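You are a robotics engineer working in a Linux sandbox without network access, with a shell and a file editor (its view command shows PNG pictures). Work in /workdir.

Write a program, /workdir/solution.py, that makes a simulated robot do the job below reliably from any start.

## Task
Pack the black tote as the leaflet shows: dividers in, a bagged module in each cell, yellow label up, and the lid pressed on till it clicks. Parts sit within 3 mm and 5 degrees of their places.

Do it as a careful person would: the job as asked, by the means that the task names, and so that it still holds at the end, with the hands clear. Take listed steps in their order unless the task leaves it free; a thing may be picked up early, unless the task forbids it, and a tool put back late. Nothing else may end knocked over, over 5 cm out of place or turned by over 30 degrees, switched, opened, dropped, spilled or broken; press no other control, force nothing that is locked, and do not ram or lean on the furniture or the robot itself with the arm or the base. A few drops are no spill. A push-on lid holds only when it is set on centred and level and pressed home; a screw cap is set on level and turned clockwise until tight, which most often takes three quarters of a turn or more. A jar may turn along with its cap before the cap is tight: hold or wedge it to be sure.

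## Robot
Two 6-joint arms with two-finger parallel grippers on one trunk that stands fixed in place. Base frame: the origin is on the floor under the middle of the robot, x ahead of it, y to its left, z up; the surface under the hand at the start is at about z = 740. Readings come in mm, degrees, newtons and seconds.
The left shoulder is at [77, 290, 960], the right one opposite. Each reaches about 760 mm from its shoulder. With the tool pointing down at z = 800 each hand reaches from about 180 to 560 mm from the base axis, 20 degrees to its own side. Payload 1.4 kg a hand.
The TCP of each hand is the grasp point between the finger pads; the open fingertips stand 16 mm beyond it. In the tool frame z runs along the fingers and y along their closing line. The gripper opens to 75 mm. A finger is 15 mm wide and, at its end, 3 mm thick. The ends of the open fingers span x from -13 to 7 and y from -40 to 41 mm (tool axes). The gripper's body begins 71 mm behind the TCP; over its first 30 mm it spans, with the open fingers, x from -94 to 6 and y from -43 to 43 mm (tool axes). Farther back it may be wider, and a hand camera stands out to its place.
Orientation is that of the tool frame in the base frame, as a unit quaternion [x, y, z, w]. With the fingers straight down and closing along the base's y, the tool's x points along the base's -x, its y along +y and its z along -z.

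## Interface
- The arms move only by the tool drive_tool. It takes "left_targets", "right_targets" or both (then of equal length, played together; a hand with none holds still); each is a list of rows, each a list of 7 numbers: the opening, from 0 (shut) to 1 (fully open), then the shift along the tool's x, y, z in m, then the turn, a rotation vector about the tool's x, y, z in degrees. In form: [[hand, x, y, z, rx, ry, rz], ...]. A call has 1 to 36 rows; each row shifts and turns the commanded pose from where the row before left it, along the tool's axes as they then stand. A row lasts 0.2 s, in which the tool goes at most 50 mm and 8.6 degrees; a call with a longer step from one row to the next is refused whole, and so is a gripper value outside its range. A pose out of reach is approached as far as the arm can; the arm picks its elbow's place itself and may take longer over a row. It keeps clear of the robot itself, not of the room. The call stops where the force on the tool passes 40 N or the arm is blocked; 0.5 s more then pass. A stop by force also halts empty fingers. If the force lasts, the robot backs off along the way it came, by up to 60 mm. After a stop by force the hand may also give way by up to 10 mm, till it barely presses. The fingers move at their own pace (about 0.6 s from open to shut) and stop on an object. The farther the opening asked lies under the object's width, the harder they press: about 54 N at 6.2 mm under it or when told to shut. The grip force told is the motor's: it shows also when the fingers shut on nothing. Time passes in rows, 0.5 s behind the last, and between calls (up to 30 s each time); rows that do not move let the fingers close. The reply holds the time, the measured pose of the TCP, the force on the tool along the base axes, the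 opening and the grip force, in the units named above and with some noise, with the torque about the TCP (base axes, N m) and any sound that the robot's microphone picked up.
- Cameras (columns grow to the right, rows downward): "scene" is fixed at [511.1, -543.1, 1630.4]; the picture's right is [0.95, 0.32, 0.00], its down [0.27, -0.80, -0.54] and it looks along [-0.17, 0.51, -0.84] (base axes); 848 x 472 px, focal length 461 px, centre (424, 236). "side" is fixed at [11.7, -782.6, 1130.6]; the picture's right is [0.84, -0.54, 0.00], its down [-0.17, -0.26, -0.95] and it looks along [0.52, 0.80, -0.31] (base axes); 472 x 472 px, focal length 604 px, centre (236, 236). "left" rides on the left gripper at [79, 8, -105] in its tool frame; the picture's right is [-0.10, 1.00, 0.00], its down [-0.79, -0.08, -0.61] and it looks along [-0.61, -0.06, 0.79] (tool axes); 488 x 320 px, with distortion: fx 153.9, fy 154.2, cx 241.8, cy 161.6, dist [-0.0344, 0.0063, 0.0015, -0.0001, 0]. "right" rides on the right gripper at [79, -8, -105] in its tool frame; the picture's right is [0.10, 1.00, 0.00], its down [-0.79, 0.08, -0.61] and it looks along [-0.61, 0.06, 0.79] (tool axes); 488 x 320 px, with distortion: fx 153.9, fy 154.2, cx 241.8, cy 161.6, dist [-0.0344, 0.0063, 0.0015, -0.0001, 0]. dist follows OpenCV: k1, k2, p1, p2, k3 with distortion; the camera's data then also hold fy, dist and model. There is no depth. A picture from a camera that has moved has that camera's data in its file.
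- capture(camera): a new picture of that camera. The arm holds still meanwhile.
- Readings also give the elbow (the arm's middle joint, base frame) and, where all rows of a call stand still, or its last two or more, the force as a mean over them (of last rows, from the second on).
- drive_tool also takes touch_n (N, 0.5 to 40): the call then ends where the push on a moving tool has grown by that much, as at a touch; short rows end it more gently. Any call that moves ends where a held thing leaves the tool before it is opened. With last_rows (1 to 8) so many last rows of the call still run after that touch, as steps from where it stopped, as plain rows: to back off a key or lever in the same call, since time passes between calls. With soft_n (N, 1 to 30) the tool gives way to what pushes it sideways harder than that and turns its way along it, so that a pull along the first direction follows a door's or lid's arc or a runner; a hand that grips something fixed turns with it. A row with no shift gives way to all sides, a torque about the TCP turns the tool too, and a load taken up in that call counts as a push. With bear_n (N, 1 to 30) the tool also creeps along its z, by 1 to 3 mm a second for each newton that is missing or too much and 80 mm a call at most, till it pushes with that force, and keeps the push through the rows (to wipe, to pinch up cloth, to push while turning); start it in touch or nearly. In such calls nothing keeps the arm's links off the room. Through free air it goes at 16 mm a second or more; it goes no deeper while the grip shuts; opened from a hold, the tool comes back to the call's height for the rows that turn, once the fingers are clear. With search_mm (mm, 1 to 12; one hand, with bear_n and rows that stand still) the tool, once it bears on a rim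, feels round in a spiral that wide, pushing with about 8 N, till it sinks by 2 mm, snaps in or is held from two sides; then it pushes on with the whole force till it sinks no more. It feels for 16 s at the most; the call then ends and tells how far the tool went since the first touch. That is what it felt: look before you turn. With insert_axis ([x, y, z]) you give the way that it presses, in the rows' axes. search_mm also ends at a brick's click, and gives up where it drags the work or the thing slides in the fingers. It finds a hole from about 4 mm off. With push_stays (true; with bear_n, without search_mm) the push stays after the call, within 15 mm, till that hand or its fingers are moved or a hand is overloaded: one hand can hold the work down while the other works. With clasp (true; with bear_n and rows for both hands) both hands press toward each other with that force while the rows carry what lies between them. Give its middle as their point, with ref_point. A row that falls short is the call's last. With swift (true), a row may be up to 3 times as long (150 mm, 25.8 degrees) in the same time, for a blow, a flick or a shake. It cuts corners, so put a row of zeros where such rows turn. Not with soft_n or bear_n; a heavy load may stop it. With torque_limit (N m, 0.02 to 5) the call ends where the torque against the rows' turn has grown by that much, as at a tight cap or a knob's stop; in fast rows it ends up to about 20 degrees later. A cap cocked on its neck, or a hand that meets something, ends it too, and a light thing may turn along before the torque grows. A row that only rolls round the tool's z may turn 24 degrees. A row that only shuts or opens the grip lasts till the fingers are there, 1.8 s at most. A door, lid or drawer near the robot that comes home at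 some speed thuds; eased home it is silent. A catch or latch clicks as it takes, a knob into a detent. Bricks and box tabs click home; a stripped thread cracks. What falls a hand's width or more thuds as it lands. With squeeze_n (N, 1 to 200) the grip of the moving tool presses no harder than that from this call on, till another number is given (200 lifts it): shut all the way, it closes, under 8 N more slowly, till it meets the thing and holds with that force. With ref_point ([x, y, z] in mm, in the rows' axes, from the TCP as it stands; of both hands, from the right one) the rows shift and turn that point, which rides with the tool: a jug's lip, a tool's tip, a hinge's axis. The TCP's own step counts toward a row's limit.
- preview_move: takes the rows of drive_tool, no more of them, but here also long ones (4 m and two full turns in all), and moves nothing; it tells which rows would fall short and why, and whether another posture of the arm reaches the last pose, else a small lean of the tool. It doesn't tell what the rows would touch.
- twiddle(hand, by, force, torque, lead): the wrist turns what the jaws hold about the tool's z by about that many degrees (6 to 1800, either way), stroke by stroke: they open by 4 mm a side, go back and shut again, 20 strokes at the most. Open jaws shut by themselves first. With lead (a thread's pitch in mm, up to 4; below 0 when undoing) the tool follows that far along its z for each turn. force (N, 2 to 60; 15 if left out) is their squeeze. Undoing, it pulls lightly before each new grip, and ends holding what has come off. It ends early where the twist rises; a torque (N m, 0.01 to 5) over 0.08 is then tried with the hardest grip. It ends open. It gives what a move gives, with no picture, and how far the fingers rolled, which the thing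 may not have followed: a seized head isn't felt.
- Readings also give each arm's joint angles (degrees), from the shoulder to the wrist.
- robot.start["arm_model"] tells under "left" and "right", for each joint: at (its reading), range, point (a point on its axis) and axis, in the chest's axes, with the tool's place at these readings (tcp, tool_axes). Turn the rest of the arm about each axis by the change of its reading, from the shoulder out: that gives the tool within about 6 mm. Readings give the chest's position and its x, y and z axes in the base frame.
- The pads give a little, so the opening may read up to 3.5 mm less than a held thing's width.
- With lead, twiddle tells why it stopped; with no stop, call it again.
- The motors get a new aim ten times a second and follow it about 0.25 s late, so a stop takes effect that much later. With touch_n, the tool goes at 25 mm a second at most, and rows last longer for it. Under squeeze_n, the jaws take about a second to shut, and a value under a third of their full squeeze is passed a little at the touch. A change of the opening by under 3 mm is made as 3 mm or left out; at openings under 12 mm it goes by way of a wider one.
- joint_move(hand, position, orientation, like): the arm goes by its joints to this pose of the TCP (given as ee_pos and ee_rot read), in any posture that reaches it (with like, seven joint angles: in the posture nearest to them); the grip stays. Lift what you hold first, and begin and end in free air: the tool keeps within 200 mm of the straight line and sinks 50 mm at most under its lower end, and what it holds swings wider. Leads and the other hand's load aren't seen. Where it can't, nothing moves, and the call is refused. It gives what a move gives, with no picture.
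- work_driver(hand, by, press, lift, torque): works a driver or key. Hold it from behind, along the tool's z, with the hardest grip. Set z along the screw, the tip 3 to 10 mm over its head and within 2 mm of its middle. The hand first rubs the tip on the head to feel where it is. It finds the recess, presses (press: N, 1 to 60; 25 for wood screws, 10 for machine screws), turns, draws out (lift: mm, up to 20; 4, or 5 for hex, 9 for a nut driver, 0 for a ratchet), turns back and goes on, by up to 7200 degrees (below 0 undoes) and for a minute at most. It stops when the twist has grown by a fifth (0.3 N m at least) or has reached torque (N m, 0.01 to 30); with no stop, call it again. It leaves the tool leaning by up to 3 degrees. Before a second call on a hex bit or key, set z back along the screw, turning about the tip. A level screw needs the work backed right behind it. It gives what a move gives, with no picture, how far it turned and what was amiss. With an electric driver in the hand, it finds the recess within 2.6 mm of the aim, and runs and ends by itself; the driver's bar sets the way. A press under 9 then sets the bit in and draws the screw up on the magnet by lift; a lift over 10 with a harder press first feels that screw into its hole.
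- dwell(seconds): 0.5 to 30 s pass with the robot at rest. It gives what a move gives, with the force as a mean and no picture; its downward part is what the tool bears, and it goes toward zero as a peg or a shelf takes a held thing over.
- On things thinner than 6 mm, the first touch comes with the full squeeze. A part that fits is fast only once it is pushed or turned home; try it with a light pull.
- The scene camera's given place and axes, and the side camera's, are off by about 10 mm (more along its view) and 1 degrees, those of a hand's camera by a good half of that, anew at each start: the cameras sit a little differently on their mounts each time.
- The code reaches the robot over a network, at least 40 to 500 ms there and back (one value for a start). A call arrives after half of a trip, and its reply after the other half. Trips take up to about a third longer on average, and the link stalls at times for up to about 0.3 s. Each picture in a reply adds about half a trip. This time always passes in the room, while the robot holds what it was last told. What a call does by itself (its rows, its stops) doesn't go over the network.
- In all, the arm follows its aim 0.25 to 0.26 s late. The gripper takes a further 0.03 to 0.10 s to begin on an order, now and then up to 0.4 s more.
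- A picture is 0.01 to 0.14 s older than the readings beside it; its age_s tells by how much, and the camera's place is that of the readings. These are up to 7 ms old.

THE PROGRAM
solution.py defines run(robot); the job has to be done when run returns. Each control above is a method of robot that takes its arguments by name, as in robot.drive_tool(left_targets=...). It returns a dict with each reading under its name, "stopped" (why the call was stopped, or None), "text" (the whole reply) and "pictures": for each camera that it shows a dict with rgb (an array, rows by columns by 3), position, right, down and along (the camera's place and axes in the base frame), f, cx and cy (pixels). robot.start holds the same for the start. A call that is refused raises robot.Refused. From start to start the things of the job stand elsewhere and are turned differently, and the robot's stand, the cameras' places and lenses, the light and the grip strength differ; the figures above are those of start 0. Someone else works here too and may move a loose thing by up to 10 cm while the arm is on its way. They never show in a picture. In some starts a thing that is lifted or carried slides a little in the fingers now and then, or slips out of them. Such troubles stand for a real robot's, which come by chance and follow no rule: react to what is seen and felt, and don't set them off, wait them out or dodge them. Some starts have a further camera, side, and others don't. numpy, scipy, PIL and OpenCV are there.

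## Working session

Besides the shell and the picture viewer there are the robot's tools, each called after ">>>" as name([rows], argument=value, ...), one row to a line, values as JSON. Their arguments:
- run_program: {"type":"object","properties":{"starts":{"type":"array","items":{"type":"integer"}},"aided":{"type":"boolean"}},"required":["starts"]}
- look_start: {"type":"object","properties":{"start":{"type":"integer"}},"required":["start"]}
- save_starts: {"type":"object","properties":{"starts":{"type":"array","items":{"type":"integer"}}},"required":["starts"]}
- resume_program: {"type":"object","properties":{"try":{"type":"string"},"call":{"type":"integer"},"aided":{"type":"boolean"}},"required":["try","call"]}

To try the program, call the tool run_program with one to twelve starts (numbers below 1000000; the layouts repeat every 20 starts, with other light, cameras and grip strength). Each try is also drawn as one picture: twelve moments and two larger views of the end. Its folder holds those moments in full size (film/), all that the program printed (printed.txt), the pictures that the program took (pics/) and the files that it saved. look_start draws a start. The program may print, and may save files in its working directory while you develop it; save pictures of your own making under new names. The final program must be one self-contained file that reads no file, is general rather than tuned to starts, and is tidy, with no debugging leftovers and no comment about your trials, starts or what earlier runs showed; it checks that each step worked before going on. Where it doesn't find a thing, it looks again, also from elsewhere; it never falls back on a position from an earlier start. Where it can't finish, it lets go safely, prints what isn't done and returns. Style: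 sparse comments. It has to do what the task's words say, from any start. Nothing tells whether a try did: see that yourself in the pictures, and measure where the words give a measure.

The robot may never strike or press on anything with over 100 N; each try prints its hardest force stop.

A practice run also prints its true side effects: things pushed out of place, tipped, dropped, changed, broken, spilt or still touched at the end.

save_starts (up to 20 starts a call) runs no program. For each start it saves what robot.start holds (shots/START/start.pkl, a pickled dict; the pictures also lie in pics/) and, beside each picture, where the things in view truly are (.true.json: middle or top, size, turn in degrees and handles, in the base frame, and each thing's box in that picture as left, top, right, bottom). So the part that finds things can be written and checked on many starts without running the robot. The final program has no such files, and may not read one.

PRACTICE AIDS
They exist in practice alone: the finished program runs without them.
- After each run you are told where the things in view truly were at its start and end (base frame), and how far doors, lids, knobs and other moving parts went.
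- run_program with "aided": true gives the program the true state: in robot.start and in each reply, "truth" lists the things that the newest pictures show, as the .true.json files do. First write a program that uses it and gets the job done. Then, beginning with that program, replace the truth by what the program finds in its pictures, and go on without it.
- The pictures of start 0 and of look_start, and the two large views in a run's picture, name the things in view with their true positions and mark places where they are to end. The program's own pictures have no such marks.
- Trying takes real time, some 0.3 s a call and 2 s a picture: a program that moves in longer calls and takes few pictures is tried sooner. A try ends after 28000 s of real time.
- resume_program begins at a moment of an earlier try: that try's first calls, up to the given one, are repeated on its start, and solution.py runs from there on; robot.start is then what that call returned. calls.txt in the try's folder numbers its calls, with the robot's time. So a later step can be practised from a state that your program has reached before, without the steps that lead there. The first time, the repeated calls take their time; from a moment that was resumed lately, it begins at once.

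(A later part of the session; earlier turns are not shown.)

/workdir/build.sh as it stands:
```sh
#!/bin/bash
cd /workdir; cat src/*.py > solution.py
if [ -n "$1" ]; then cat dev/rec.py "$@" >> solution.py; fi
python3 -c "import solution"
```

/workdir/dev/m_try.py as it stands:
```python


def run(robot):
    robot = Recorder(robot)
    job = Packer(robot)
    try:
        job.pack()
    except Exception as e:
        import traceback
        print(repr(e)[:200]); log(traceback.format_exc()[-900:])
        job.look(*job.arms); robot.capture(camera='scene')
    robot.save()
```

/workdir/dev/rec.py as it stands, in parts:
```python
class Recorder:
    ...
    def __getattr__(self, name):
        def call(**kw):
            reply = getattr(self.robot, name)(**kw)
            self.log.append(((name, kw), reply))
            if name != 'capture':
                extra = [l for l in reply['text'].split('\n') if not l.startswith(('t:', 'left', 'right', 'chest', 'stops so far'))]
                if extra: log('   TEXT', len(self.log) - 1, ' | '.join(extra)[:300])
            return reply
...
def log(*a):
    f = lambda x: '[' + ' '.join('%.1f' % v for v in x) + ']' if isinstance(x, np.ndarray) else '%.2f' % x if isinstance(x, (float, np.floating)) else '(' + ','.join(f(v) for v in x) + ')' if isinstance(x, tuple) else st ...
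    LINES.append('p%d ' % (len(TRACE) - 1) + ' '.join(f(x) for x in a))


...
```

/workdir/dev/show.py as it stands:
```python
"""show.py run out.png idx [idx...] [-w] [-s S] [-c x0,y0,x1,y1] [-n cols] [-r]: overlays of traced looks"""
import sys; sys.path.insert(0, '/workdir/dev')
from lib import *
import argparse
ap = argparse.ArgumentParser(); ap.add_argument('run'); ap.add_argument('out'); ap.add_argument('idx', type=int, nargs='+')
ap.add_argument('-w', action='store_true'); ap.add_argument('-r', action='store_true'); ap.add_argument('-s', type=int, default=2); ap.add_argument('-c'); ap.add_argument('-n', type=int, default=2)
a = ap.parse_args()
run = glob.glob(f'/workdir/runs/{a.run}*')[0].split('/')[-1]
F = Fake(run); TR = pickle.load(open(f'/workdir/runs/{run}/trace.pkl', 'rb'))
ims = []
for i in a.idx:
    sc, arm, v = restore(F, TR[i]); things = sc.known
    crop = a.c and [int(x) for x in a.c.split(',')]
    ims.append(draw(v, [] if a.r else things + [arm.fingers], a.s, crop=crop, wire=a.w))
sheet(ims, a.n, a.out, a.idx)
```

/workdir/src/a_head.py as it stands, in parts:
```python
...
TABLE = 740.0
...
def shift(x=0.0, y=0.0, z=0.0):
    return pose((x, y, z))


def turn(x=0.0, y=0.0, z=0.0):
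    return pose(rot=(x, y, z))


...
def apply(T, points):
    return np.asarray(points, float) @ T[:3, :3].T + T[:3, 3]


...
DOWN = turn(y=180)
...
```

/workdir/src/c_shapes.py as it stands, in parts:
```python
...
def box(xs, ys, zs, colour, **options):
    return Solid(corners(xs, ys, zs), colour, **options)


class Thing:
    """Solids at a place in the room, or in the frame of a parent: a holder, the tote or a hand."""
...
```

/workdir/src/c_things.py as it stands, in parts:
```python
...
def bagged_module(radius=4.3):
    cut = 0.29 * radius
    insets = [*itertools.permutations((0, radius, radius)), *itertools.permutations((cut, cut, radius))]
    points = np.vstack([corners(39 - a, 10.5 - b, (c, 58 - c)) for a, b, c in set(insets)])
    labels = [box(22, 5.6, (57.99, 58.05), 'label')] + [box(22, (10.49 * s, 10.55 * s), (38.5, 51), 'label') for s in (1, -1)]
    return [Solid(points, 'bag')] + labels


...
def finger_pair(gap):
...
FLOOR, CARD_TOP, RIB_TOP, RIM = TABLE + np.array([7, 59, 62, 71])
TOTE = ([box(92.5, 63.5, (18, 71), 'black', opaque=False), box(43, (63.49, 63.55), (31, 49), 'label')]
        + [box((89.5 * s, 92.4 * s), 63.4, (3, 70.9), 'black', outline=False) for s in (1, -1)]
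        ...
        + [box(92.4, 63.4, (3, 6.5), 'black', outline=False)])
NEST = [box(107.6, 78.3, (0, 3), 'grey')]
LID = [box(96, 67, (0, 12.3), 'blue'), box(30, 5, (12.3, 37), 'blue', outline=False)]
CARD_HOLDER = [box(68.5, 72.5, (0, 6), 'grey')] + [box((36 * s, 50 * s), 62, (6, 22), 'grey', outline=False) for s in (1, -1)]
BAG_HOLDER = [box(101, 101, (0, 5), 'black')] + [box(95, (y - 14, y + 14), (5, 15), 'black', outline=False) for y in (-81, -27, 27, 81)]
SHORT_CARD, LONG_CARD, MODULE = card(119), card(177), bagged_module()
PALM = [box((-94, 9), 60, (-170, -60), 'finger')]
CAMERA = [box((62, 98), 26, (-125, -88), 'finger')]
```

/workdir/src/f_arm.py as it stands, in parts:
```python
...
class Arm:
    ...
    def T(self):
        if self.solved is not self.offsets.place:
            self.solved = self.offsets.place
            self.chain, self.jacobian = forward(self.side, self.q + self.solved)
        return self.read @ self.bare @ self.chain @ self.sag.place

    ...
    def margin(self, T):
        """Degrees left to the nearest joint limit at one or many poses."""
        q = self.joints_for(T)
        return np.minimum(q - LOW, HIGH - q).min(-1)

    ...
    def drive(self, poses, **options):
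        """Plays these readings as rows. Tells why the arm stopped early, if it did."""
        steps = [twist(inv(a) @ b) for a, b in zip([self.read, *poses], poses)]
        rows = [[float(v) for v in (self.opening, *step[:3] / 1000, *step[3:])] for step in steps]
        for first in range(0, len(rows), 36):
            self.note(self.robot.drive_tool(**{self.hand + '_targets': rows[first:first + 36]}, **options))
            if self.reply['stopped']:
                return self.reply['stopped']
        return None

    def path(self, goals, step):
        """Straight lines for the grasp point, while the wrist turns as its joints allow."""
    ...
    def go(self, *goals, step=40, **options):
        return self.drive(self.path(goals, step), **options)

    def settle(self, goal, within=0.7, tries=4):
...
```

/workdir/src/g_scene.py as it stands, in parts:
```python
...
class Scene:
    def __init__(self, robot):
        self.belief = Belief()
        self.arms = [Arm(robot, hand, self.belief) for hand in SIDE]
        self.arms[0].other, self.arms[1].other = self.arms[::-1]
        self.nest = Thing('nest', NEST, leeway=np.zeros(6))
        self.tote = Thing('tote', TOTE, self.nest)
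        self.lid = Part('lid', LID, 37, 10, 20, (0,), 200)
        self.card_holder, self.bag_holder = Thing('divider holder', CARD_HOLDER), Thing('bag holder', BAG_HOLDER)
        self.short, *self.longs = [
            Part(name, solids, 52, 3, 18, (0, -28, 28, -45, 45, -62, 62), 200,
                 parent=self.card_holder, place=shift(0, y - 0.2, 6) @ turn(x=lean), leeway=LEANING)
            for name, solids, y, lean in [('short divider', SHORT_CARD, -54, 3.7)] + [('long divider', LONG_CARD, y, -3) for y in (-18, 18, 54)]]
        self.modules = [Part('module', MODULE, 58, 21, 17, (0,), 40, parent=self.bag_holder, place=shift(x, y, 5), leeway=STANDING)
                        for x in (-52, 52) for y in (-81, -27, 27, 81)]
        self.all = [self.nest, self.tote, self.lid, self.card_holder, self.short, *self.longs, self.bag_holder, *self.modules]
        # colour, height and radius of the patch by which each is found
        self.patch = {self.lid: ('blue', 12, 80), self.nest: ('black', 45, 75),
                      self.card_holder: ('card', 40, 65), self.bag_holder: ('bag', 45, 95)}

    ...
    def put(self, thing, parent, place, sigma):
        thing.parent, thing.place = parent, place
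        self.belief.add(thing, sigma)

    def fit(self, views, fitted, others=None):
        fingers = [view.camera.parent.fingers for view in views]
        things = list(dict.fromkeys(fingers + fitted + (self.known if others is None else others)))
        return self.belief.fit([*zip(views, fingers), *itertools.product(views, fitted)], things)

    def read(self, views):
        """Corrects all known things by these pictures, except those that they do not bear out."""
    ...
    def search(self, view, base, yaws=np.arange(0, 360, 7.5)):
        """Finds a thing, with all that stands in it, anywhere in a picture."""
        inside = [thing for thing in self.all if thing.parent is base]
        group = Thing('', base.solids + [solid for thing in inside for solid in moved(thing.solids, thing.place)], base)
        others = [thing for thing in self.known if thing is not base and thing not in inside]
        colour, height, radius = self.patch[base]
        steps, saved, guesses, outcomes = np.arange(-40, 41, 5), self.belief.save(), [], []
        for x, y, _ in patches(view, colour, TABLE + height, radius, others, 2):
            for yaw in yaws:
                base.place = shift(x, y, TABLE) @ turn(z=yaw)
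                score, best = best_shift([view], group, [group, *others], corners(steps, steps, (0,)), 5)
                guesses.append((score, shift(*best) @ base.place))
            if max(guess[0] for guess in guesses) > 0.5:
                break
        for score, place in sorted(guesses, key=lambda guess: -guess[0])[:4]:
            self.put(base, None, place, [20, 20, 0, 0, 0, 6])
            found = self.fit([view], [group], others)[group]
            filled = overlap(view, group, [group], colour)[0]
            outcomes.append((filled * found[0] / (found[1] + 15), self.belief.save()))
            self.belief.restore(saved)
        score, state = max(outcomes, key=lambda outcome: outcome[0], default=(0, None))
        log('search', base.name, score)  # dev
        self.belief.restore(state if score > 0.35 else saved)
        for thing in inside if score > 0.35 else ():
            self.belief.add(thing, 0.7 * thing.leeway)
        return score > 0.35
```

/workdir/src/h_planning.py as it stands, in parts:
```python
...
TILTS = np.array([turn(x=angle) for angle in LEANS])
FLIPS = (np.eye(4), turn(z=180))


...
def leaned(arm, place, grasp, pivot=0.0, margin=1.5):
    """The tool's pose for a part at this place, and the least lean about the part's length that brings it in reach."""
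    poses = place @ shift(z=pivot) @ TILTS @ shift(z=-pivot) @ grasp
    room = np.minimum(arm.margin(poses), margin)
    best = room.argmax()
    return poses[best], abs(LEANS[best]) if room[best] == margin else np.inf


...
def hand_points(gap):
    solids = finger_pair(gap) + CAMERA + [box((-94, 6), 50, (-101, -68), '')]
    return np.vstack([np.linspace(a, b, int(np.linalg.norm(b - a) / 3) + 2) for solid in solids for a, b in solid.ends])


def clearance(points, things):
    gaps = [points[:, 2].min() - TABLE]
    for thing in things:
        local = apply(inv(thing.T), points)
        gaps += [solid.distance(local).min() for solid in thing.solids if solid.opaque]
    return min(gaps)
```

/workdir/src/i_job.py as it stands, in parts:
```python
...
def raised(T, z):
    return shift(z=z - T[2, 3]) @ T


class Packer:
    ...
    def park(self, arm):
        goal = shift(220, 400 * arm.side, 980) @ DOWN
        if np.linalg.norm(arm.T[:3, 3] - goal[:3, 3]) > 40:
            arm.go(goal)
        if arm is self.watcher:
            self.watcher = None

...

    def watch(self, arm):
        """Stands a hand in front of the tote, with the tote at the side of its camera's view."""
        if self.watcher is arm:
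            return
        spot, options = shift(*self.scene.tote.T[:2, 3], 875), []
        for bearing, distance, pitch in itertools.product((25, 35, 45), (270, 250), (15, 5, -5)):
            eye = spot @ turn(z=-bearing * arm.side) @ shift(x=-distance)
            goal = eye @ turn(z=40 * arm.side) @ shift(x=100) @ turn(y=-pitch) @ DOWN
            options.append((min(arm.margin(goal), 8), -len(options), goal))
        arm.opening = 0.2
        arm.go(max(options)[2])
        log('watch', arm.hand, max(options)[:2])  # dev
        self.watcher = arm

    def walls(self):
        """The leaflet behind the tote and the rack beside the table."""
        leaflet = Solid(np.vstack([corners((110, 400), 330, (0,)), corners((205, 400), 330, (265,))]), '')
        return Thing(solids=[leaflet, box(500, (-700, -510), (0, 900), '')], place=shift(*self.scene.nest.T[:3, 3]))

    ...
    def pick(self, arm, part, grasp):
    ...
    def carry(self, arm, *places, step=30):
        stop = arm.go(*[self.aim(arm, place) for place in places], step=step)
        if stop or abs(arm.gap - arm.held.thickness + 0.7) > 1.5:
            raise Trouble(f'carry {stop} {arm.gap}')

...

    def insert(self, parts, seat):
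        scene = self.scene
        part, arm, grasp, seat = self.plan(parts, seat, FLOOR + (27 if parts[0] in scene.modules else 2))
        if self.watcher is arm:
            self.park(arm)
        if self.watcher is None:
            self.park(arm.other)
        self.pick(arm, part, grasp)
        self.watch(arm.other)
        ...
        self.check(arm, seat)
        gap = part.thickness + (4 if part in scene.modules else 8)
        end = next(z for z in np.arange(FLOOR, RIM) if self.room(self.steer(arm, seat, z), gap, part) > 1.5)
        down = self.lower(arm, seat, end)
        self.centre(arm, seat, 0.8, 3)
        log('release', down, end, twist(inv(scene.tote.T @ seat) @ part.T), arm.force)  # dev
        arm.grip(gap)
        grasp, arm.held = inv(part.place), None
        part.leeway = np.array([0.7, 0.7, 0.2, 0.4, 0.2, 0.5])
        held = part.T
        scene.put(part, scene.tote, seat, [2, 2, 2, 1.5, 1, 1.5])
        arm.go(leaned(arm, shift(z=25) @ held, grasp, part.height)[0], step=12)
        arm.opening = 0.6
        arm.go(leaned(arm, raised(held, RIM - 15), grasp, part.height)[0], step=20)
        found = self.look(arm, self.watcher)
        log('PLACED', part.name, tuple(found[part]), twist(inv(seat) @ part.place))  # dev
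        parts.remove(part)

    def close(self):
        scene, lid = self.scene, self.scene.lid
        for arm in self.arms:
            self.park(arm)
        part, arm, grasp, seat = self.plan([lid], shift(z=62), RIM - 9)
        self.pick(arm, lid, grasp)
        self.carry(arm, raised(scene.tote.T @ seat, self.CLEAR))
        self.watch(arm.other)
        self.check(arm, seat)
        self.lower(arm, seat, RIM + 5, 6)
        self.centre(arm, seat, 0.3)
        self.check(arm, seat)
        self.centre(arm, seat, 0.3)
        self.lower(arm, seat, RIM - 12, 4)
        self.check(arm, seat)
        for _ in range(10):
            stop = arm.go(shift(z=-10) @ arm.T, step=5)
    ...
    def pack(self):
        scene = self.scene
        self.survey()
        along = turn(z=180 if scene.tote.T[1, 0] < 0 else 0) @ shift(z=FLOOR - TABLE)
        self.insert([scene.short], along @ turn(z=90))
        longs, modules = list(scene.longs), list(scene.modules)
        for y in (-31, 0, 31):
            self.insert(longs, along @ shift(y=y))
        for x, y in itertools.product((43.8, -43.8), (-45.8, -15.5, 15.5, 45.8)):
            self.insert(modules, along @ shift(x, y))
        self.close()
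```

```bash
cd /workdir && python3 - <<'E'
s=open('src/c_things.py').read()
s=s.replace("box(22, 5.6, (57.99","box(21.8, 5.0, (57.99").replace("(38.5, 51), 'label')","(38.8, 51.4), 'label')")
s=s.replace("box(92.5, 63.5, (18, 71), 'black', opaque=False), box(43, (63.49, 63.55), (31, 49), 'label')","box(92.3, 63.3, (18, 70.6), 'black', opaque=False), box(42.8, (63.49, 63.55), (31.6, 48.7), 'label')")
s=s.replace("92.4","92.2").replace("63.4 ","63.2 ").replace("63.4,","63.2,").replace("70.9","70.5")
s=s.replace("NEST = [box(107.6, 78.3,","NEST = [box(108.2, 79,").replace("box(68.5, 72.5, (0, 6), 'grey')","box(70, 74, (0, 6), 'grey')").replace("(0, 12.3), 'blue'), box(30, 5, (12.3, 37)","(0, 12), 'blue'), box(30, 5, (12, 37)")
s=s.replace("PALM = [box((-94, 9), 60, (-170, -60), 'finger')]","PALM = [box((-94, 9), 52, (-105, -62), 'finger'), box((-80, -8), 36, (-200, -100), 'finger')]")
open('src/c_things.py','w').write(s)

s=open('src/f_arm.py').read()
s=s.replace("""            if self.reply['stopped']:
                return self.reply['stopped']
""","""            if self.reply['stopped'] or 'out of reach' in self.reply['text']:
                return self.reply['stopped'] or 'out of reach'
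""")
s=s.replace("""        return self.drive(self.path(goals, step), **options)
""","""        poses = self.path(goals, step)
        return self.drive(poses + poses[-1:] * (len(poses) > 4), **options)
""")
open('src/f_arm.py','w').write(s)

s=open('src/g_scene.py').read()
s=s.replace("""    def fit(self, views""","""    def seat(self, part, place):
        part.leeway = np.array(part.play, float)
        self.put(part, self.tote, place, part.play)

    def fit(self, views""",1)
s=s.replace("""        self.all = [self.nest""","""        for part in self.modules:
            part.play = (2.5, 2.5, 0.2, 0.4, 0.2, 2)
        for part in (self.short, *self.longs):
            part.play = (0.8, 0.4, 0.2, 0.5, 0.1, 0.25)
        self.all = [self.nest""")
s=s.replace("""        for thing in inside if score > 0.35 else ():""","""        if score > 0.35 and base is self.nest and base.T[1, 0] < 0:
            self.put(base, None, base.place @ turn(z=180), [10, 10, 0, 0, 0, 3])
        for thing in inside if score > 0.35 else ():""")
open('src/g_scene.py','w').write(s)

s=open('src/i_job.py').read()
old=s[s.index("    def watch(self"):s.index("    def walls(self")]
new='''    def watch(self, arm, spot, busy):
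        """Stands a hand where its camera sees a spot from the robot's side, clear of the other hand's poses."""
        hands = [Thing(solids=HAND, place=T) for T in busy]
        options = []
        for distance, bearing, pitch in itertools.product(range(250, 351, 20), (25, 15, 35, 45), (15, 5, 28, -5)):
            eye = shift(*spot[:2], 960) @ turn(z=-bearing * arm.side) @ shift(x=-distance)
            goal = eye @ turn(z=45 * arm.side) @ turn(y=-pitch) @ DOWN @ shift(*-arm.mount[:3, 3])
            options.append((min(arm.margin(goal), 6) + min(clearance(apply(goal, hand_points(15)), hands), 15), -len(options), goal, (distance, bearing, pitch)))
        arm.opening = 0.2
        stop = arm.go(max(options)[2])
        log('watch', arm.hand, max(options)[0], max(options)[3], stop)  # dev
        self.watcher = arm

'''
s=s.replace(old,new)
s=s.replace("""        if self.watcher is arm:
            self.park(arm)
        if self.watcher is None:
            self.park(arm.other)
        self.pick(arm, part, grasp)
        self.watch(arm.other)
        self.carry(arm, raised(scene.tote.T @ seat, self.CLEAR))
""","""        self.fetch(arm, part, grasp, seat)
""")
s=s.replace("""    def insert(self, parts, seat):""","""    def fetch(self, arm, part, grasp, seat):
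        \"\"\"Brings a part over its seat, in view of the other hand.\"\"\"
        goal = self.scene.tote.T @ seat
        busy = [leaned(arm, raised(goal, z), grasp)[0] for z in (self.CLEAR, RIB_TOP, goal[2, 3])]
        own_side = (part.T - goal)[1, 3] * arm.side > 150
        if self.watcher is arm:
            self.park(arm)
        if own_side:
            self.watch(arm.other, goal[:3, 3], busy)
        else:
            self.park(arm.other)
        self.pick(arm, part, grasp)
        self.carry(arm, raised(goal, self.CLEAR))
        if not own_side:
            self.watch(arm.other, goal[:3, 3], busy)

    def insert(self, parts, seat):""")
s=s.replace("""        part.leeway = np.array([0.7, 0.7, 0.2, 0.4, 0.2, 0.5])
        held = part.T
        scene.put(part, scene.tote, seat, [2, 2, 2, 1.5, 1, 1.5])
""","""        held = part.T
        scene.seat(part, seat)
""")
s=s.replace("""        self.pick(arm, lid, grasp)
        self.carry(arm, raised(scene.tote.T @ seat, self.CLEAR))
        self.watch(arm.other)
""","""        self.fetch(arm, lid, grasp, seat)
""")
s=s.replace("along = turn(z=180 if scene.tote.T[1, 0] < 0 else 0) @ shift(z=FLOOR - TABLE)","along = shift(z=FLOOR - TABLE)")
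s=s.replace("(43.8, -43.8), (-45.8, -15.5, 15.5, 45.8)","(43.6, -43.6), (-46, -15.5, 15.5, 46)")
open('src/i_job.py','w').write(s)
s=open('src/h_planning.py').read()
s=s.replace("FLIPS = (np.eye(4), turn(z=180))","FLIPS = (np.eye(4), turn(z=180))\nHAND = finger_pair(25) + PALM + CAMERA")
open('src/h_planning.py','w').write(s)
s=open('dev/rec.py').read()
s=s.replace("if not l.startswith(('t:', 'left', 'right', 'chest', 'stops so far'))]","if not l.startswith(('t:', 'left_', 'right_', 'chest', 'stops so far')) and 'joints allow' not in l]")
open('dev/rec.py','w').write(s)
E
grep -n "def leaned" -A7 src/h_planning.py; grep -n "search" src/*.py; python3 dev/replay.py 010 | tail -22
```

```text
16:def leaned(arm, place, grasp, pivot=0.0, margin=1.5):
17-    """The tool's pose for a part at this place, and the least lean about the part's length that brings it in reach."""
18-    poses = place @ shift(z=pivot) @ TILTS @ shift(z=-pivot) @ grasp
19-    room = np.minimum(arm.margin(poses), margin)
20-    best = room.argmax()
21-    return poses[best], abs(LEANS[best]) if room[best] == margin else np.inf
22-
23-
src/g_scene.py:91:    def search(self, view, base, yaws=np.arange(0, 360, 7.5)):
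src/g_scene.py:112:        log('search', base.name, score)  # dev
src/i_job.py:49:                        scene.search(self.views[0], base)
47 module rel [0.1 0.2 0.1] tote [3.4 0.7 0. ] 62 82 167 208
49 module rel [0.2 0.4 0.9] tote [3.5 0.9 0. ] 64 87 156 207
51 module rel [-0.3  0.6  0.5] tote [3.5 1.  0. ] 45 66 167 211
57 module rel [-0.6  0.2 -0.1] tote [4.2 1.8 0. ] 73 90 185 204
59 module rel [ 0.2  0.4 -0.2] tote [4.3 1.9 0. ] 72 93 194 213
61 module rel [-0.3  0.6 -0.4] tote [4.3 1.9 0. ] 50 74 213 227
67 module rel [0.1 0.4 0.4] tote [ 4.3  1.9 -0. ] 77 93 193 204
69 module rel [-0.5 -0.3 -0.2] tote [ 4.3  2.  -0. ] 81 100 198 211
71 module rel [-0.9 -0.4  1.2] tote [ 4.3  2.1 -0. ] 48 71 210 222
77 module rel [-0.3 -0.6  0.4] tote [ 4.1  2.  -0. ] 85 102 180 185
79 module rel [-0.4 -0.6  0.5] tote [ 4.3  1.9 -0. ] 90 109 178 183
81 module rel [-0.2 -0.6 -0.3] tote [ 4.3  1.8 -0. ] 92 107 178 184
83 module rel [-0.1 -0.6 -0.3] tote [ 4.4  1.7 -0. ] 89 108 179 185
cards [-0.27  0.05 -0.18] [0.41 0.5  0.27]
modules [-0.23 -0.03  0.19] [0.32 0.48 0.48]
short divider [0.63 0.1  7.03] [-0.09  0.65  0.03]
long divider [  0.19 -31.07   7.62] [0.14 0.35 0.62]
long divider [0.02 0.21 7.38] [-0.16  0.01  0.38]
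long divider [-0.06 31.43  7.19] [-0.5  -0.19  0.19]
module [ 44.89 -46.91   7.01] [-0.26  1.08  0.01]
module [ 43.21 -17.96   6.98] [-0.19  1.28 -0.02]
module [44.81 14.43  6.96] [-0.62  0.75 -0.04]
```

```bash
cd /workdir && ./build.sh dev/m_try.py
```

```text
(no output)
```

>>> run_program(starts=[0,3,11,16], aided=true)

```text
start 0: the program ran to its end; ended at 292 s after 227 calls; force stops 0; side effects: bagged module is still touched; picture: runs/011_start0/film.png
truly, at the start (base frame, mm): short divider middle [426.0, 283.0, 772.0], turned -126.0 degrees; long divider middle [458.0, 261.0, 772.0], turned -126.0 degrees; long divider middle [487.0, 240.0, 772.0], turned -126.0 degrees; long divider middle [516.0, 219.0, 772.0], turned -126.0 degrees; bagged module middle [334.0, -283.0, 774.0], turned -73.0 degrees; bagged module middle [386.0, -267.0, 774.0], turned -73.0 degrees; bagged module middle [437.0, -252.0, 774.0], turned -73.0 degrees; bagged module middle [489.0, -236.0, 774.0], turned -73.0 degrees; bagged module middle [365.0, -383.0, 774.0], turned -73.0 degrees; bagged module middle [416.0, -367.0, 774.0], turned -73.0 degrees; bagged module middle [468.0, -351.0, 774.0], turned -73.0 degrees; bagged module middle [519.0, -335.0, 774.0], turned -73.0 degrees; blue lid middle [301.0, -58.0, 758.0], turned -95.0 degrees; divider holder middle [471.0, 251.0, 751.0], turned -126.0 degrees; black tote middle [480.0, -20.0, 777.0], turned -90.0 degrees; bag holder middle [427.0, -309.0, 747.0], turned -73.0 degrees
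truly, at the end (base frame, mm): short divider middle [481.0, -21.0, 773.0], turned -180.0 degrees; long divider middle [481.0, -21.0, 773.0], turned -90.0 degrees; long divider middle [511.0, -20.0, 773.0], turned -90.0 degrees; long divider middle [450.0, -22.0, 773.0], turned -90.0 degrees; bagged module middle [334.0, -283.0, 774.0], turned -73.0 degrees; bagged module middle [386.0, -268.0, 774.0], turned -73.0 degrees; bagged module middle [437.0, -252.0, 774.0], turned -73.0 degrees; bagged module middle [513.0, 15.0, 828.0], turned -90.0 degrees; bagged module middle [364.0, -383.0, 774.0], turned -73.0 degrees; bagged module middle [416.0, -367.0, 774.0], turned -73.0 degrees; bagged module middle [468.0, -351.0, 774.0], turned -73.0 degrees; bagged module middle [519.0, -335.0, 774.0], turned -73.0 degrees; blue lid middle [301.0, -58.0, 758.0], turned -95.0 degrees; black tote middle [481.0, -21.0, 777.0], turned -90.0 degrees; divider holder middle [471.0, 251.0, 751.0], turned -126.0 degrees; tote leaflet middle [738.0, -110.0, 873.0], turned -95.0 degrees
Trouble('blocked')

start 3: the program ran to its end; ended at 647 s after 499 calls; force stops 0; side effects: tote lid is still touched; picture: runs/011_start3/film.png
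truly, at the start (base frame, mm): short divider middle [346.0, 248.0, 772.0], turned -88.0 degrees; long divider middle [385.0, 250.0, 772.0], turned -88.0 degrees; long divider middle [421.0, 251.0, 772.0], turned -88.0 degrees; long divider middle [457.0, 253.0, 772.0], turned -88.0 degrees; bagged module middle [258.0, -309.0, 774.0], turned -82.0 degrees; bagged module middle [311.0, -301.0, 774.0], turned -82.0 degrees; bagged module middle [365.0, -294.0, 774.0], turned -82.0 degrees; bagged module middle [418.0, -286.0, 774.0], turned -82.0 degrees; bagged module middle [273.0, -412.0, 774.0], turned -82.0 degrees; bagged module middle [326.0, -404.0, 774.0], turned -82.0 degrees; bagged module middle [380.0, -397.0, 774.0], turned -82.0 degrees; bagged module middle [433.0, -389.0, 774.0], turned -82.0 degrees; blue lid middle [247.0, -106.0, 758.0], turned -97.0 degrees; bag holder middle [346.0, -349.0, 747.0], turned -82.0 degrees; black tote middle [430.0, -70.0, 777.0], turned -90.0 degrees; divider holder middle [402.0, 251.0, 751.0], turned -88.0 degrees
truly, at the end (base frame, mm): short divider middle [429.0, -70.0, 773.0], turned 0.0 degrees; long divider middle [398.0, -70.0, 773.0], turned -90.0 degrees; long divider middle [428.0, -70.0, 773.0], turned -90.0 degrees; long divider middle [459.0, -70.0, 773.0], turned -90.0 degrees; bagged module middle [384.0, -25.0, 776.0], turned -90.0 degrees; bagged module middle [414.0, -26.0, 776.0], turned -90.0 degrees; bagged module middle [444.0, -25.0, 776.0], turned -90.0 degrees; bagged module middle [473.0, -25.0, 776.0], turned -90.0 degrees; bagged module middle [384.0, -116.0, 776.0], turned -89.0 degrees; bagged module middle [414.0, -114.0, 776.0], turned -89.0 degrees; bagged module middle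 [445.0, -111.0, 776.0], turned -89.0 degrees; bagged module middle [474.0, -112.0, 776.0], turned -89.0 degrees; blue lid middle [247.0, -106.0, 759.0], turned -97.0 degrees; black tote middle [429.0, -70.0, 777.0], turned -90.0 degrees; bag holder middle [345.0, -349.0, 747.0], turned -82.0 degrees; divider holder middle [402.0, 251.0, 751.0], turned -88.0 degrees
Trouble('missed')

start 11: the program ran to its end; ended at 379 s after 301 calls; force stops 0; side effects: none; picture: runs/011_start11/film.png
truly, at the start (base frame, mm): short divider middle [353.0, 228.0, 772.0], turned -56.0 degrees; long divider middle [386.0, 250.0, 772.0], turned -56.0 degrees; long divider middle [416.0, 270.0, 772.0], turned -56.0 degrees; long divider middle [446.0, 290.0, 772.0], turned -56.0 degrees; bagged module middle [241.0, -243.0, 774.0], turned -104.0 degrees; bagged module middle [294.0, -256.0, 774.0], turned -104.0 degrees; bagged module middle [346.0, -269.0, 774.0], turned -104.0 degrees; bagged module middle [399.0, -282.0, 774.0], turned -104.0 degrees; bagged module middle [216.0, -344.0, 774.0], turned -104.0 degrees; bagged module middle [269.0, -357.0, 774.0], turned -104.0 degrees; bagged module middle [321.0, -370.0, 774.0], turned -104.0 degrees; bagged module middle [374.0, -383.0, 774.0], turned -104.0 degrees; blue lid middle [265.0, -26.0, 758.0], turned -79.0 degrees; black tote middle [430.0, -20.0, 777.0], turned -90.0 degrees; bag holder middle [308.0, -313.0, 747.0], turned -104.0 degrees; divider holder middle [400.0, 259.0, 751.0], turned -56.0 degrees
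truly, at the end (base frame, mm): short divider middle [431.0, -20.0, 773.0], turned 0.0 degrees; long divider middle [461.0, -19.0, 773.0], turned -90.0 degrees; long divider middle [431.0, -20.0, 773.0], turned -90.0 degrees; long divider middle [400.0, -21.0, 773.0], turned -90.0 degrees; bagged module middle [241.0, -243.0, 774.0], turned -104.0 degrees; bagged module middle [414.0, 25.0, 776.0], turned -90.0 degrees; bagged module middle [446.0, 24.0, 776.0], turned -90.0 degrees; bagged module middle [476.0, 25.0, 776.0], turned -90.0 degrees; bagged module middle [216.0, -344.0, 774.0], turned -104.0 degrees; bagged module middle [269.0, -357.0, 774.0], turned -104.0 degrees; bagged module middle [321.0, -370.0, 774.0], turned -104.0 degrees; bagged module middle [374.0, -383.0, 774.0], turned -104.0 degrees; blue lid middle [265.0, -26.0, 758.0], turned -79.0 degrees; bag holder middle [308.0, -313.0, 747.0], turned -104.0 degrees; divider holder middle [400.0, 259.0, 751.0], turned -56.0 degrees; tote leaflet middle [636.0, -112.0, 873.0], turned -87.0 degrees
Trouble('not seen')

start 16: the program ran to its end; ended at 651 s after 505 calls; force stops 0; side effects: tote lid is still touched; picture: runs/011_start16/film.png
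truly, at the start (base frame, mm): short divider middle [328.0, 348.0, 772.0], turned -68.0 degrees; long divider middle [364.0, 362.0, 772.0], turned -68.0 degrees; long divider middle [397.0, 376.0, 772.0], turned -68.0 degrees; long divider middle [430.0, 389.0, 772.0], turned -68.0 degrees; bagged module middle [235.0, -211.0, 774.0], turned -66.0 degrees; bagged module middle [284.0, -189.0, 774.0], turned -66.0 degrees; bagged module middle [334.0, -167.0, 774.0], turned -66.0 degrees; bagged module middle [383.0, -145.0, 774.0], turned -66.0 degrees; bagged module middle [278.0, -306.0, 774.0], turned -66.0 degrees; bagged module middle [327.0, -284.0, 774.0], turned -66.0 degrees; bagged module middle [376.0, -261.0, 774.0], turned -66.0 degrees; bagged module middle [425.0, -239.0, 774.0], turned -66.0 degrees; blue lid middle [248.0, 72.0, 758.0], turned -85.0 degrees; black tote middle [430.0, 80.0, 777.0], turned -90.0 degrees; divider holder middle [379.0, 369.0, 751.0], turned -68.0 degrees; bag holder middle [330.0, -225.0, 747.0], turned -66.0 degrees
truly, at the end (base frame, mm): short divider middle [429.0, 80.0, 773.0], turned 0.0 degrees; long divider middle [460.0, 80.0, 773.0], turned -90.0 degrees; long divider middle [429.0, 80.0, 773.0], turned -90.0 degrees; long divider middle [398.0, 81.0, 773.0], turned -90.0 degrees; bagged module middle [443.0, 37.0, 776.0], turned -90.0 degrees; bagged module middle [414.0, 123.0, 776.0], turned -90.0 degrees; bagged module middle [445.0, 122.0, 776.0], turned -90.0 degrees; bagged module middle [477.0, 124.0, 776.0], turned -90.0 degrees; bagged module middle [385.0, 35.0, 776.0], turned -90.0 degrees; bagged module middle [413.0, 36.0, 776.0], turned -90.0 degrees; bagged module middle [472.0, 36.0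, 776.0], turned -90.0 degrees; bagged module middle [383.0, 125.0, 776.0], turned -92.0 degrees; blue lid middle [248.0, 72.0, 759.0], turned -85.0 degrees; black tote middle [429.0, 80.0, 777.0], turned -90.0 degrees; bag holder middle [330.0, -225.0, 747.0], turned -66.0 degrees; divider holder middle [379.0, 369.0, 751.0], turned -68.0 degrees
truly, parts that move: bottom middle spares cabinet drawer slides from 0 (shut) to 125 (open) mm: 0 at the start, 0 to 0 on the way, 0 at the end
Trouble('missed')
```

```bash
cd /workdir; for s in 0 3 11 16; do echo "== $s"; grep -v "slid?" runs/011_start$s/log.txt | grep -B14 Traceback | cut -c1-170; done; grep -h "PLACED mod\|release\|TEXT\|watch" runs/011_start3/log.txt | cut -c1-150
```

```text
== 0
p47 held (69,138) (113,235) off [-2.2 0.5 87.9 2.3 0.6 0.3]
p47   low [4.0 -6.5 70.6 0.7 -0.9 -0.1] [4.6 3.5 0.6] 0.00
p47   low [2.4 0.0 69.9 1.5 -0.3 -0.5] [-0.6 0.3 -0.6] 2.42
p47   low [-2.3 0.8 65.0 1.4 0.1 -0.0] [-3.0 -2.9 -0.4] 0.00
p49 held (58,136) (110,231) off [-1.9 -0.8 67.0 1.0 0.0 0.3]
p49   low [-0.9 0.7 60.3 0.7 0.2 -0.0] [2.5 1.7 0.5] 0.00
p49   low [-0.0 -0.0 57.2 0.3 0.1 0.1] [-5.1 -2.3 -1.6] 2.87
p49   low [-2.7 2.3 57.2 0.5 0.5 -0.1] [5.9 3.3 3.6] 8.90
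p49   low [-0.9 1.1 55.7 0.4 0.4 -0.2] [0.0 0.4 4.5] 13.41
p49   low [-3.1 2.5 58.6 0.8 0.8 -0.1] [-5.9 -3.8 4.3] 22.28
p49   low [-0.7 0.8 54.7 0.4 0.4 -0.1] [-3.8 -1.0 4.0] 24.41
p49   low [-0.6 1.1 54.4 0.4 0.4 -0.1] [-2.3 -1.7 5.6] 30.11
p49   low [-1.1 1.6 54.2 0.4 0.4 -0.1] [-0.3 -0.1 7.1] 35.92
p51 held (59,133) (111,249) off [-7.8 12.9 76.5 3.0 1.5 0.2]
p51 Traceback (most recent call last):
== 3
p119   low [0.6 2.1 54.6 0.4 -0.1 0.4] [-2.4 -0.5 0.3] 1.67
p119   low [-1.2 -0.4 48.8 0.3 0.2 0.1] [-1.1 -0.1 0.5] 1.83
p119   low [-0.4 -0.2 43.4 -0.1 0.1 -0.1] [0.3 -0.4 1.4] 2.46
p119   low [-0.3 -0.5 39.4 -0.1 0.1 -0.2] [-0.2 0.7 0.5] 2.36
p121 held (86,95) (174,186) off [-1.4 0.1 39.6 -0.2 0.2 -0.1]
p121   low [-0.5 0.2 33.3 -0.0 0.0 -0.1] [-1.0 0.0 1.2] 0.00
p121   low [-0.5 0.0 27.2 0.1 0.1 -0.2] [-0.3 -0.5 0.3] 0.00
p121   low [-0.0 0.6 23.9 -0.1 -0.1 -0.1] [0.9 -0.4 0.9] 0.38
p121 release True 771.00 [-0.0 0.6 23.9 -0.1 -0.1 -0.1] [0.9 -0.4 0.9]
p123 PLACED module (81,83) [-2.1 -0.6 0.0 0.0 -0.0 0.5]
p123 plan lid right pitch,offset,lean,tilt (10,0,0.00,0.00)
p124 at part (115,115) [245.2 -104.1 740.0]
p125 at part (129,129) [245.2 -104.0 740.0]
p125 gripped 11.50 54.70 [0.0 0.8 0.1] [-0.1 0.7 -0.8 -0.2 -0.0 -0.0]
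p125 Traceback (most recent call last):
== 11
p69   low [-0.4 -0.2 50.1 0.0 -0.0 -0.1] [0.8 0.1 -0.3] 4.63
p69   low [0.3 -0.8 45.5 0.0 -0.2 -0.1] [-0.3 0.4 1.1] 5.97
p69   low [0.2 0.3 38.6 0.2 0.1 -0.0] [1.1 1.7 1.2] 5.04
p71 held (81,101) (230,253) off [0.6 1.3 38.3 0.2 0.2 0.1]
p71   low [-0.1 -0.8 33.2 0.0 0.1 -0.0] [1.1 0.7 0.5] 0.89
p71   low [-0.4 0.2 25.6 0.1 0.0 -0.2] [0.3 0.3 0.7] 0.00
p71   low [-0.1 0.5 18.6 -0.1 -0.1 -0.1] [3.0 3.1 -0.5] 0.00
p71   low [0.3 -0.0 16.1 -0.2 -0.2 -0.1] [0.3 0.1 0.3] 2.64
p71   low [-0.6 -0.6 13.3 -0.1 -0.1 -0.2] [0.6 1.7 0.7] 2.45
p71 release True 761.00 [-0.6 -0.6 13.3 -0.1 -0.1 -0.2] [0.6 1.7 0.7]
p73 PLACED module (71,85) [1.5 1.0 -0.0 -0.0 0.0 -0.6]
p73 plan module right pitch,offset,lean,tilt (10,0,0.00,0.00)
p73 watch left 21 (250,25,15) None
p74 at part (0,70) [460.6 -290.9 745.0]
p74 Traceback (most recent call last):
== 16
p119   low [0.6 0.1 55.2 -0.1 -0.2 0.2] [-0.6 -1.4 0.9] 4.67
p119   low [-1.0 0.4 49.3 -0.1 -0.0 0.0] [1.5 0.1 0.9] 4.74
p119   low [-0.9 0.4 43.1 0.2 0.2 -0.3] [0.0 0.2 -0.5] 4.57
p119   low [-0.5 -0.1 39.8 0.0 0.2 -0.1] [0.1 -1.1 -0.2] 4.89
p121 held (77,95) (138,146) off [-1.9 1.0 40.0 -0.1 0.5 -0.1]
p121   low [-0.7 -0.2 33.3 -0.0 0.3 -0.1] [0.6 -0.1 0.5] 0.00
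p121   low [-0.5 -0.6 27.9 -0.1 0.3 0.2] [-0.8 -1.3 0.3] 0.70
p121   low [0.2 -0.3 22.2 -0.2 0.1 0.0] [0.8 1.0 -0.3] 0.00
p121 release True 772.00 [0.2 -0.3 22.2 -0.2 0.1 0.0] [0.8 1.0 -0.3]
p123 PLACED module (69,82) [-0.6 -1.6 0.0 0.0 -0.0 0.3]
p123 plan lid left pitch,offset,lean,tilt (10,0,0.00,0.00)
p124 at part (132,132) [255.2 71.9 740.0]
p125 at part (139,139) [255.2 71.9 740.0]
p125 gripped 11.40 54.10 [-0.6 -0.1 0.1] [-0.5 0.5 -0.9 -0.2 -0.1 0.4]
p125 Traceback (most recent call last):
p3 watch right 21 (250,25,15) None
p11 release True 747.00 [-0.6 -0.0 0.5 0.1 0.1 0.1] [-1.0 2.6 0.4]
p13 watch right 21 (250,25,15) None
p21 release True 747.00 [-0.5 0.5 1.2 0.0 -0.2 -0.0] [2.7 -1.6 0.5]
p23 watch right 21 (250,25,15) None
p31 release True 747.00 [0.8 -0.5 -0.3 0.0 0.1 -0.2] [2.3 -2.1 1.3]
p33 watch right 21 (250,25,15) None
p41 release True 747.00 [-0.4 0.2 -0.0 0.0 -0.0 0.2] [-4.3 4.8 0.2]
p43 watch left 21 (250,25,15) None
p51 release True 772.00 [0.1 -0.4 25.3 -0.0 -0.0 -0.2] [0.9 0.2 0.7]
p53 PLACED module (106,120) [1.6 0.8 0.0 -0.0 0.0 -0.6]
p53 watch left 21 (250,25,15) None
p61 release True 763.00 [-0.1 -0.5 13.2 -0.0 -0.1 0.0] [-2.2 -1.1 0.2]
p63 PLACED module (95,111) [1.5 -0.5 -0.0 -0.0 0.0 -0.5]
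p63 watch left 21 (250,25,15) None
p71 release True 764.00 [-0.3 0.1 16.2 0.1 0.0 -0.0] [0.6 0.1 0.3]
p73 PLACED module (89,104) [0.2 -0.3 -0.0 -0.0 0.0 -0.1]
p73 watch left 21 (250,25,15) None
p81 release True 771.00 [-0.2 0.6 24.1 0.1 0.2 0.0] [0.0 1.4 -0.4]
p83 PLACED module (69,88) [1.5 -1.5 0.0 0.0 0.0 0.3]
p83    TEXT 333 left hand out of reach, approached as far as the arm can: row 1 (row 1: the arm would meet the other arm; short by 5.0 mm and 0.0 degr
p83 watch left 21 (250,25,15) out of reach
p91 release True 773.00 [-0.6 1.0 21.6 0.1 0.0 -0.1] [-1.6 -1.5 0.4]
p93 PLACED module (88,113) [1.3 1.0 0.0 -0.0 0.0 -0.8]
p93 watch left 21 (250,25,15) None
p101 release True 759.00 [0.6 -0.6 12.2 -0.0 -0.0 -0.0] [0.0 -0.1 0.0]
p103 PLACED module (82,108) [0.8 -0.5 -0.0 -0.0 0.0 0.0]
p103 watch left 21 (250,25,15) None
p111 release True 762.00 [-0.4 0.6 12.7 0.1 0.2 0.2] [-1.3 -1.9 -0.2]
p113 PLACED module (89,107) [-1.6 -0.6 -0.0 0.0 -0.0 0.4]
p113 watch left 21 (250,25,15) None
p121 release True 771.00 [-0.0 0.6 23.9 -0.1 -0.1 -0.1] [0.9 -0.4 0.9]
p123 PLACED module (81,83) [-2.1 -0.6 0.0 0.0 -0.0 0.5]
```

```bash
cd /workdir && grep -v "slid?" runs/011_start0/log.txt | sed -n '1,16p;/plan module/,/p49 held/p' | cut -c1-170; python3 dev/show.py 011_start0 tmp/a.png 44 45 48 49 -s 2 -n 2; python3 dev/err.py 011_start0 40 51
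```

```text
p0 search lid 0.88
p0 search nest 0.71
p0 search bag holder 0.79
p2 search divider holder 0.61
p3 plan short divider left pitch,offset,lean,tilt (20,0,0.00,0.00)
p3 watch right 21 (250,25,15) None
p4 at part (96,107) [418.3 278.9 746.0]
p5 at part (94,106) [418.2 279.2 746.0]
p5 gripped 2.30 54.40 [0.0 0.4 1.6] [-0.6 0.6 0.6 0.1 0.1 -0.3]
p7 held (112,143) (279,307) off [-1.6 -4.6 88.8 -0.5 1.1 0.2]
p7   low [0.4 -0.8 79.4 -0.1 0.0 -0.0] [-2.3 1.7 -0.7] 0.00
p7   low [-0.4 0.7 74.5 0.0 0.1 -0.2] [-0.2 -0.3 0.8] 3.07
p7   low [1.9 -0.7 62.5 -0.2 -0.5 -0.1] [1.7 -1.1 1.1] 0.00
p9 held (112,135) (280,327) off [0.8 0.3 60.3 0.2 0.0 -0.1]
p9   low [0.6 -0.2 58.7 -0.1 -0.1 -0.0] [1.7 -1.1 0.8] 0.00
p9   low [-0.8 0.8 55.5 0.2 0.2 -0.0] [0.1 -0.8 0.8] 2.81
p43 plan module right pitch,offset,lean,tilt (28,0,0.00,0.00)
p43 watch left 21 (250,25,15) None
p44 at part (79,82) [474.5 -243.2 745.0]
p45 at part (83,86) [474.6 -243.2 745.0]
p45 gripped 20.30 32.40 [1.4 -0.1 1.7] [-0.3 0.0 -1.6 0.2 0.1 0.2]
p47 held (69,138) (113,235) off [-2.2 0.5 87.9 2.3 0.6 0.3]
p47   low [4.0 -6.5 70.6 0.7 -0.9 -0.1] [4.6 3.5 0.6] 0.00
p47   low [2.4 0.0 69.9 1.5 -0.3 -0.5] [-0.6 0.3 -0.6] 2.42
p47   low [-2.3 0.8 65.0 1.4 0.1 -0.0] [-3.0 -2.9 -0.4] 0.00
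p49 held (58,136) (110,231) off [-1.9 -0.8 67.0 1.0 0.0 0.3]
40 l HELD long d d=[-13.2  -5.9  -0.5] yaw -1 tilt est 1 true 1 (172, 226) |  d=[-13.4  -8.1   0. ] y
41 r HELD long d d=[-13.2  -5.9  -0.5] yaw -1 tilt est 1 true 1 (172, 226) |  d=[-13.4  -8.1   0. ] y
46 r HELD bagged d=[ 9.2  8.3 29.9] yaw 0 tilt est 2 true 4 (69, 138) |  d=[-13.4  -5.9   0. ] y
47 l HELD bagged d=[ 9.2  8.3 28.9] yaw 0 tilt est 2 true 4 (69, 138) |  d=[-13.4  -5.9   0. ] y
48 r HELD bagged d=[-5.5 -2.7  5. ] yaw -0 tilt est 1 true 1 (58, 136) |  d=[-13.5  -5.9   0. ] y
49 l HELD bagged d=[-5.5 -2.7  5. ] yaw -0 tilt est 1 true 1 (58, 136) |  d=[-13.5  -5.9   0. ] y
50 r HELD bagged d=[11.1  8.4 24.4] yaw -0 tilt est 3 true 1 (59, 133) |  d=[-13.5  -5.9   0. ] y
51 l HELD bagged d=[11.1  8.4 24.4] yaw -0 tilt est 3 true 1 (59, 133) |  d=[-13.5  -5.9   0. ] y
```

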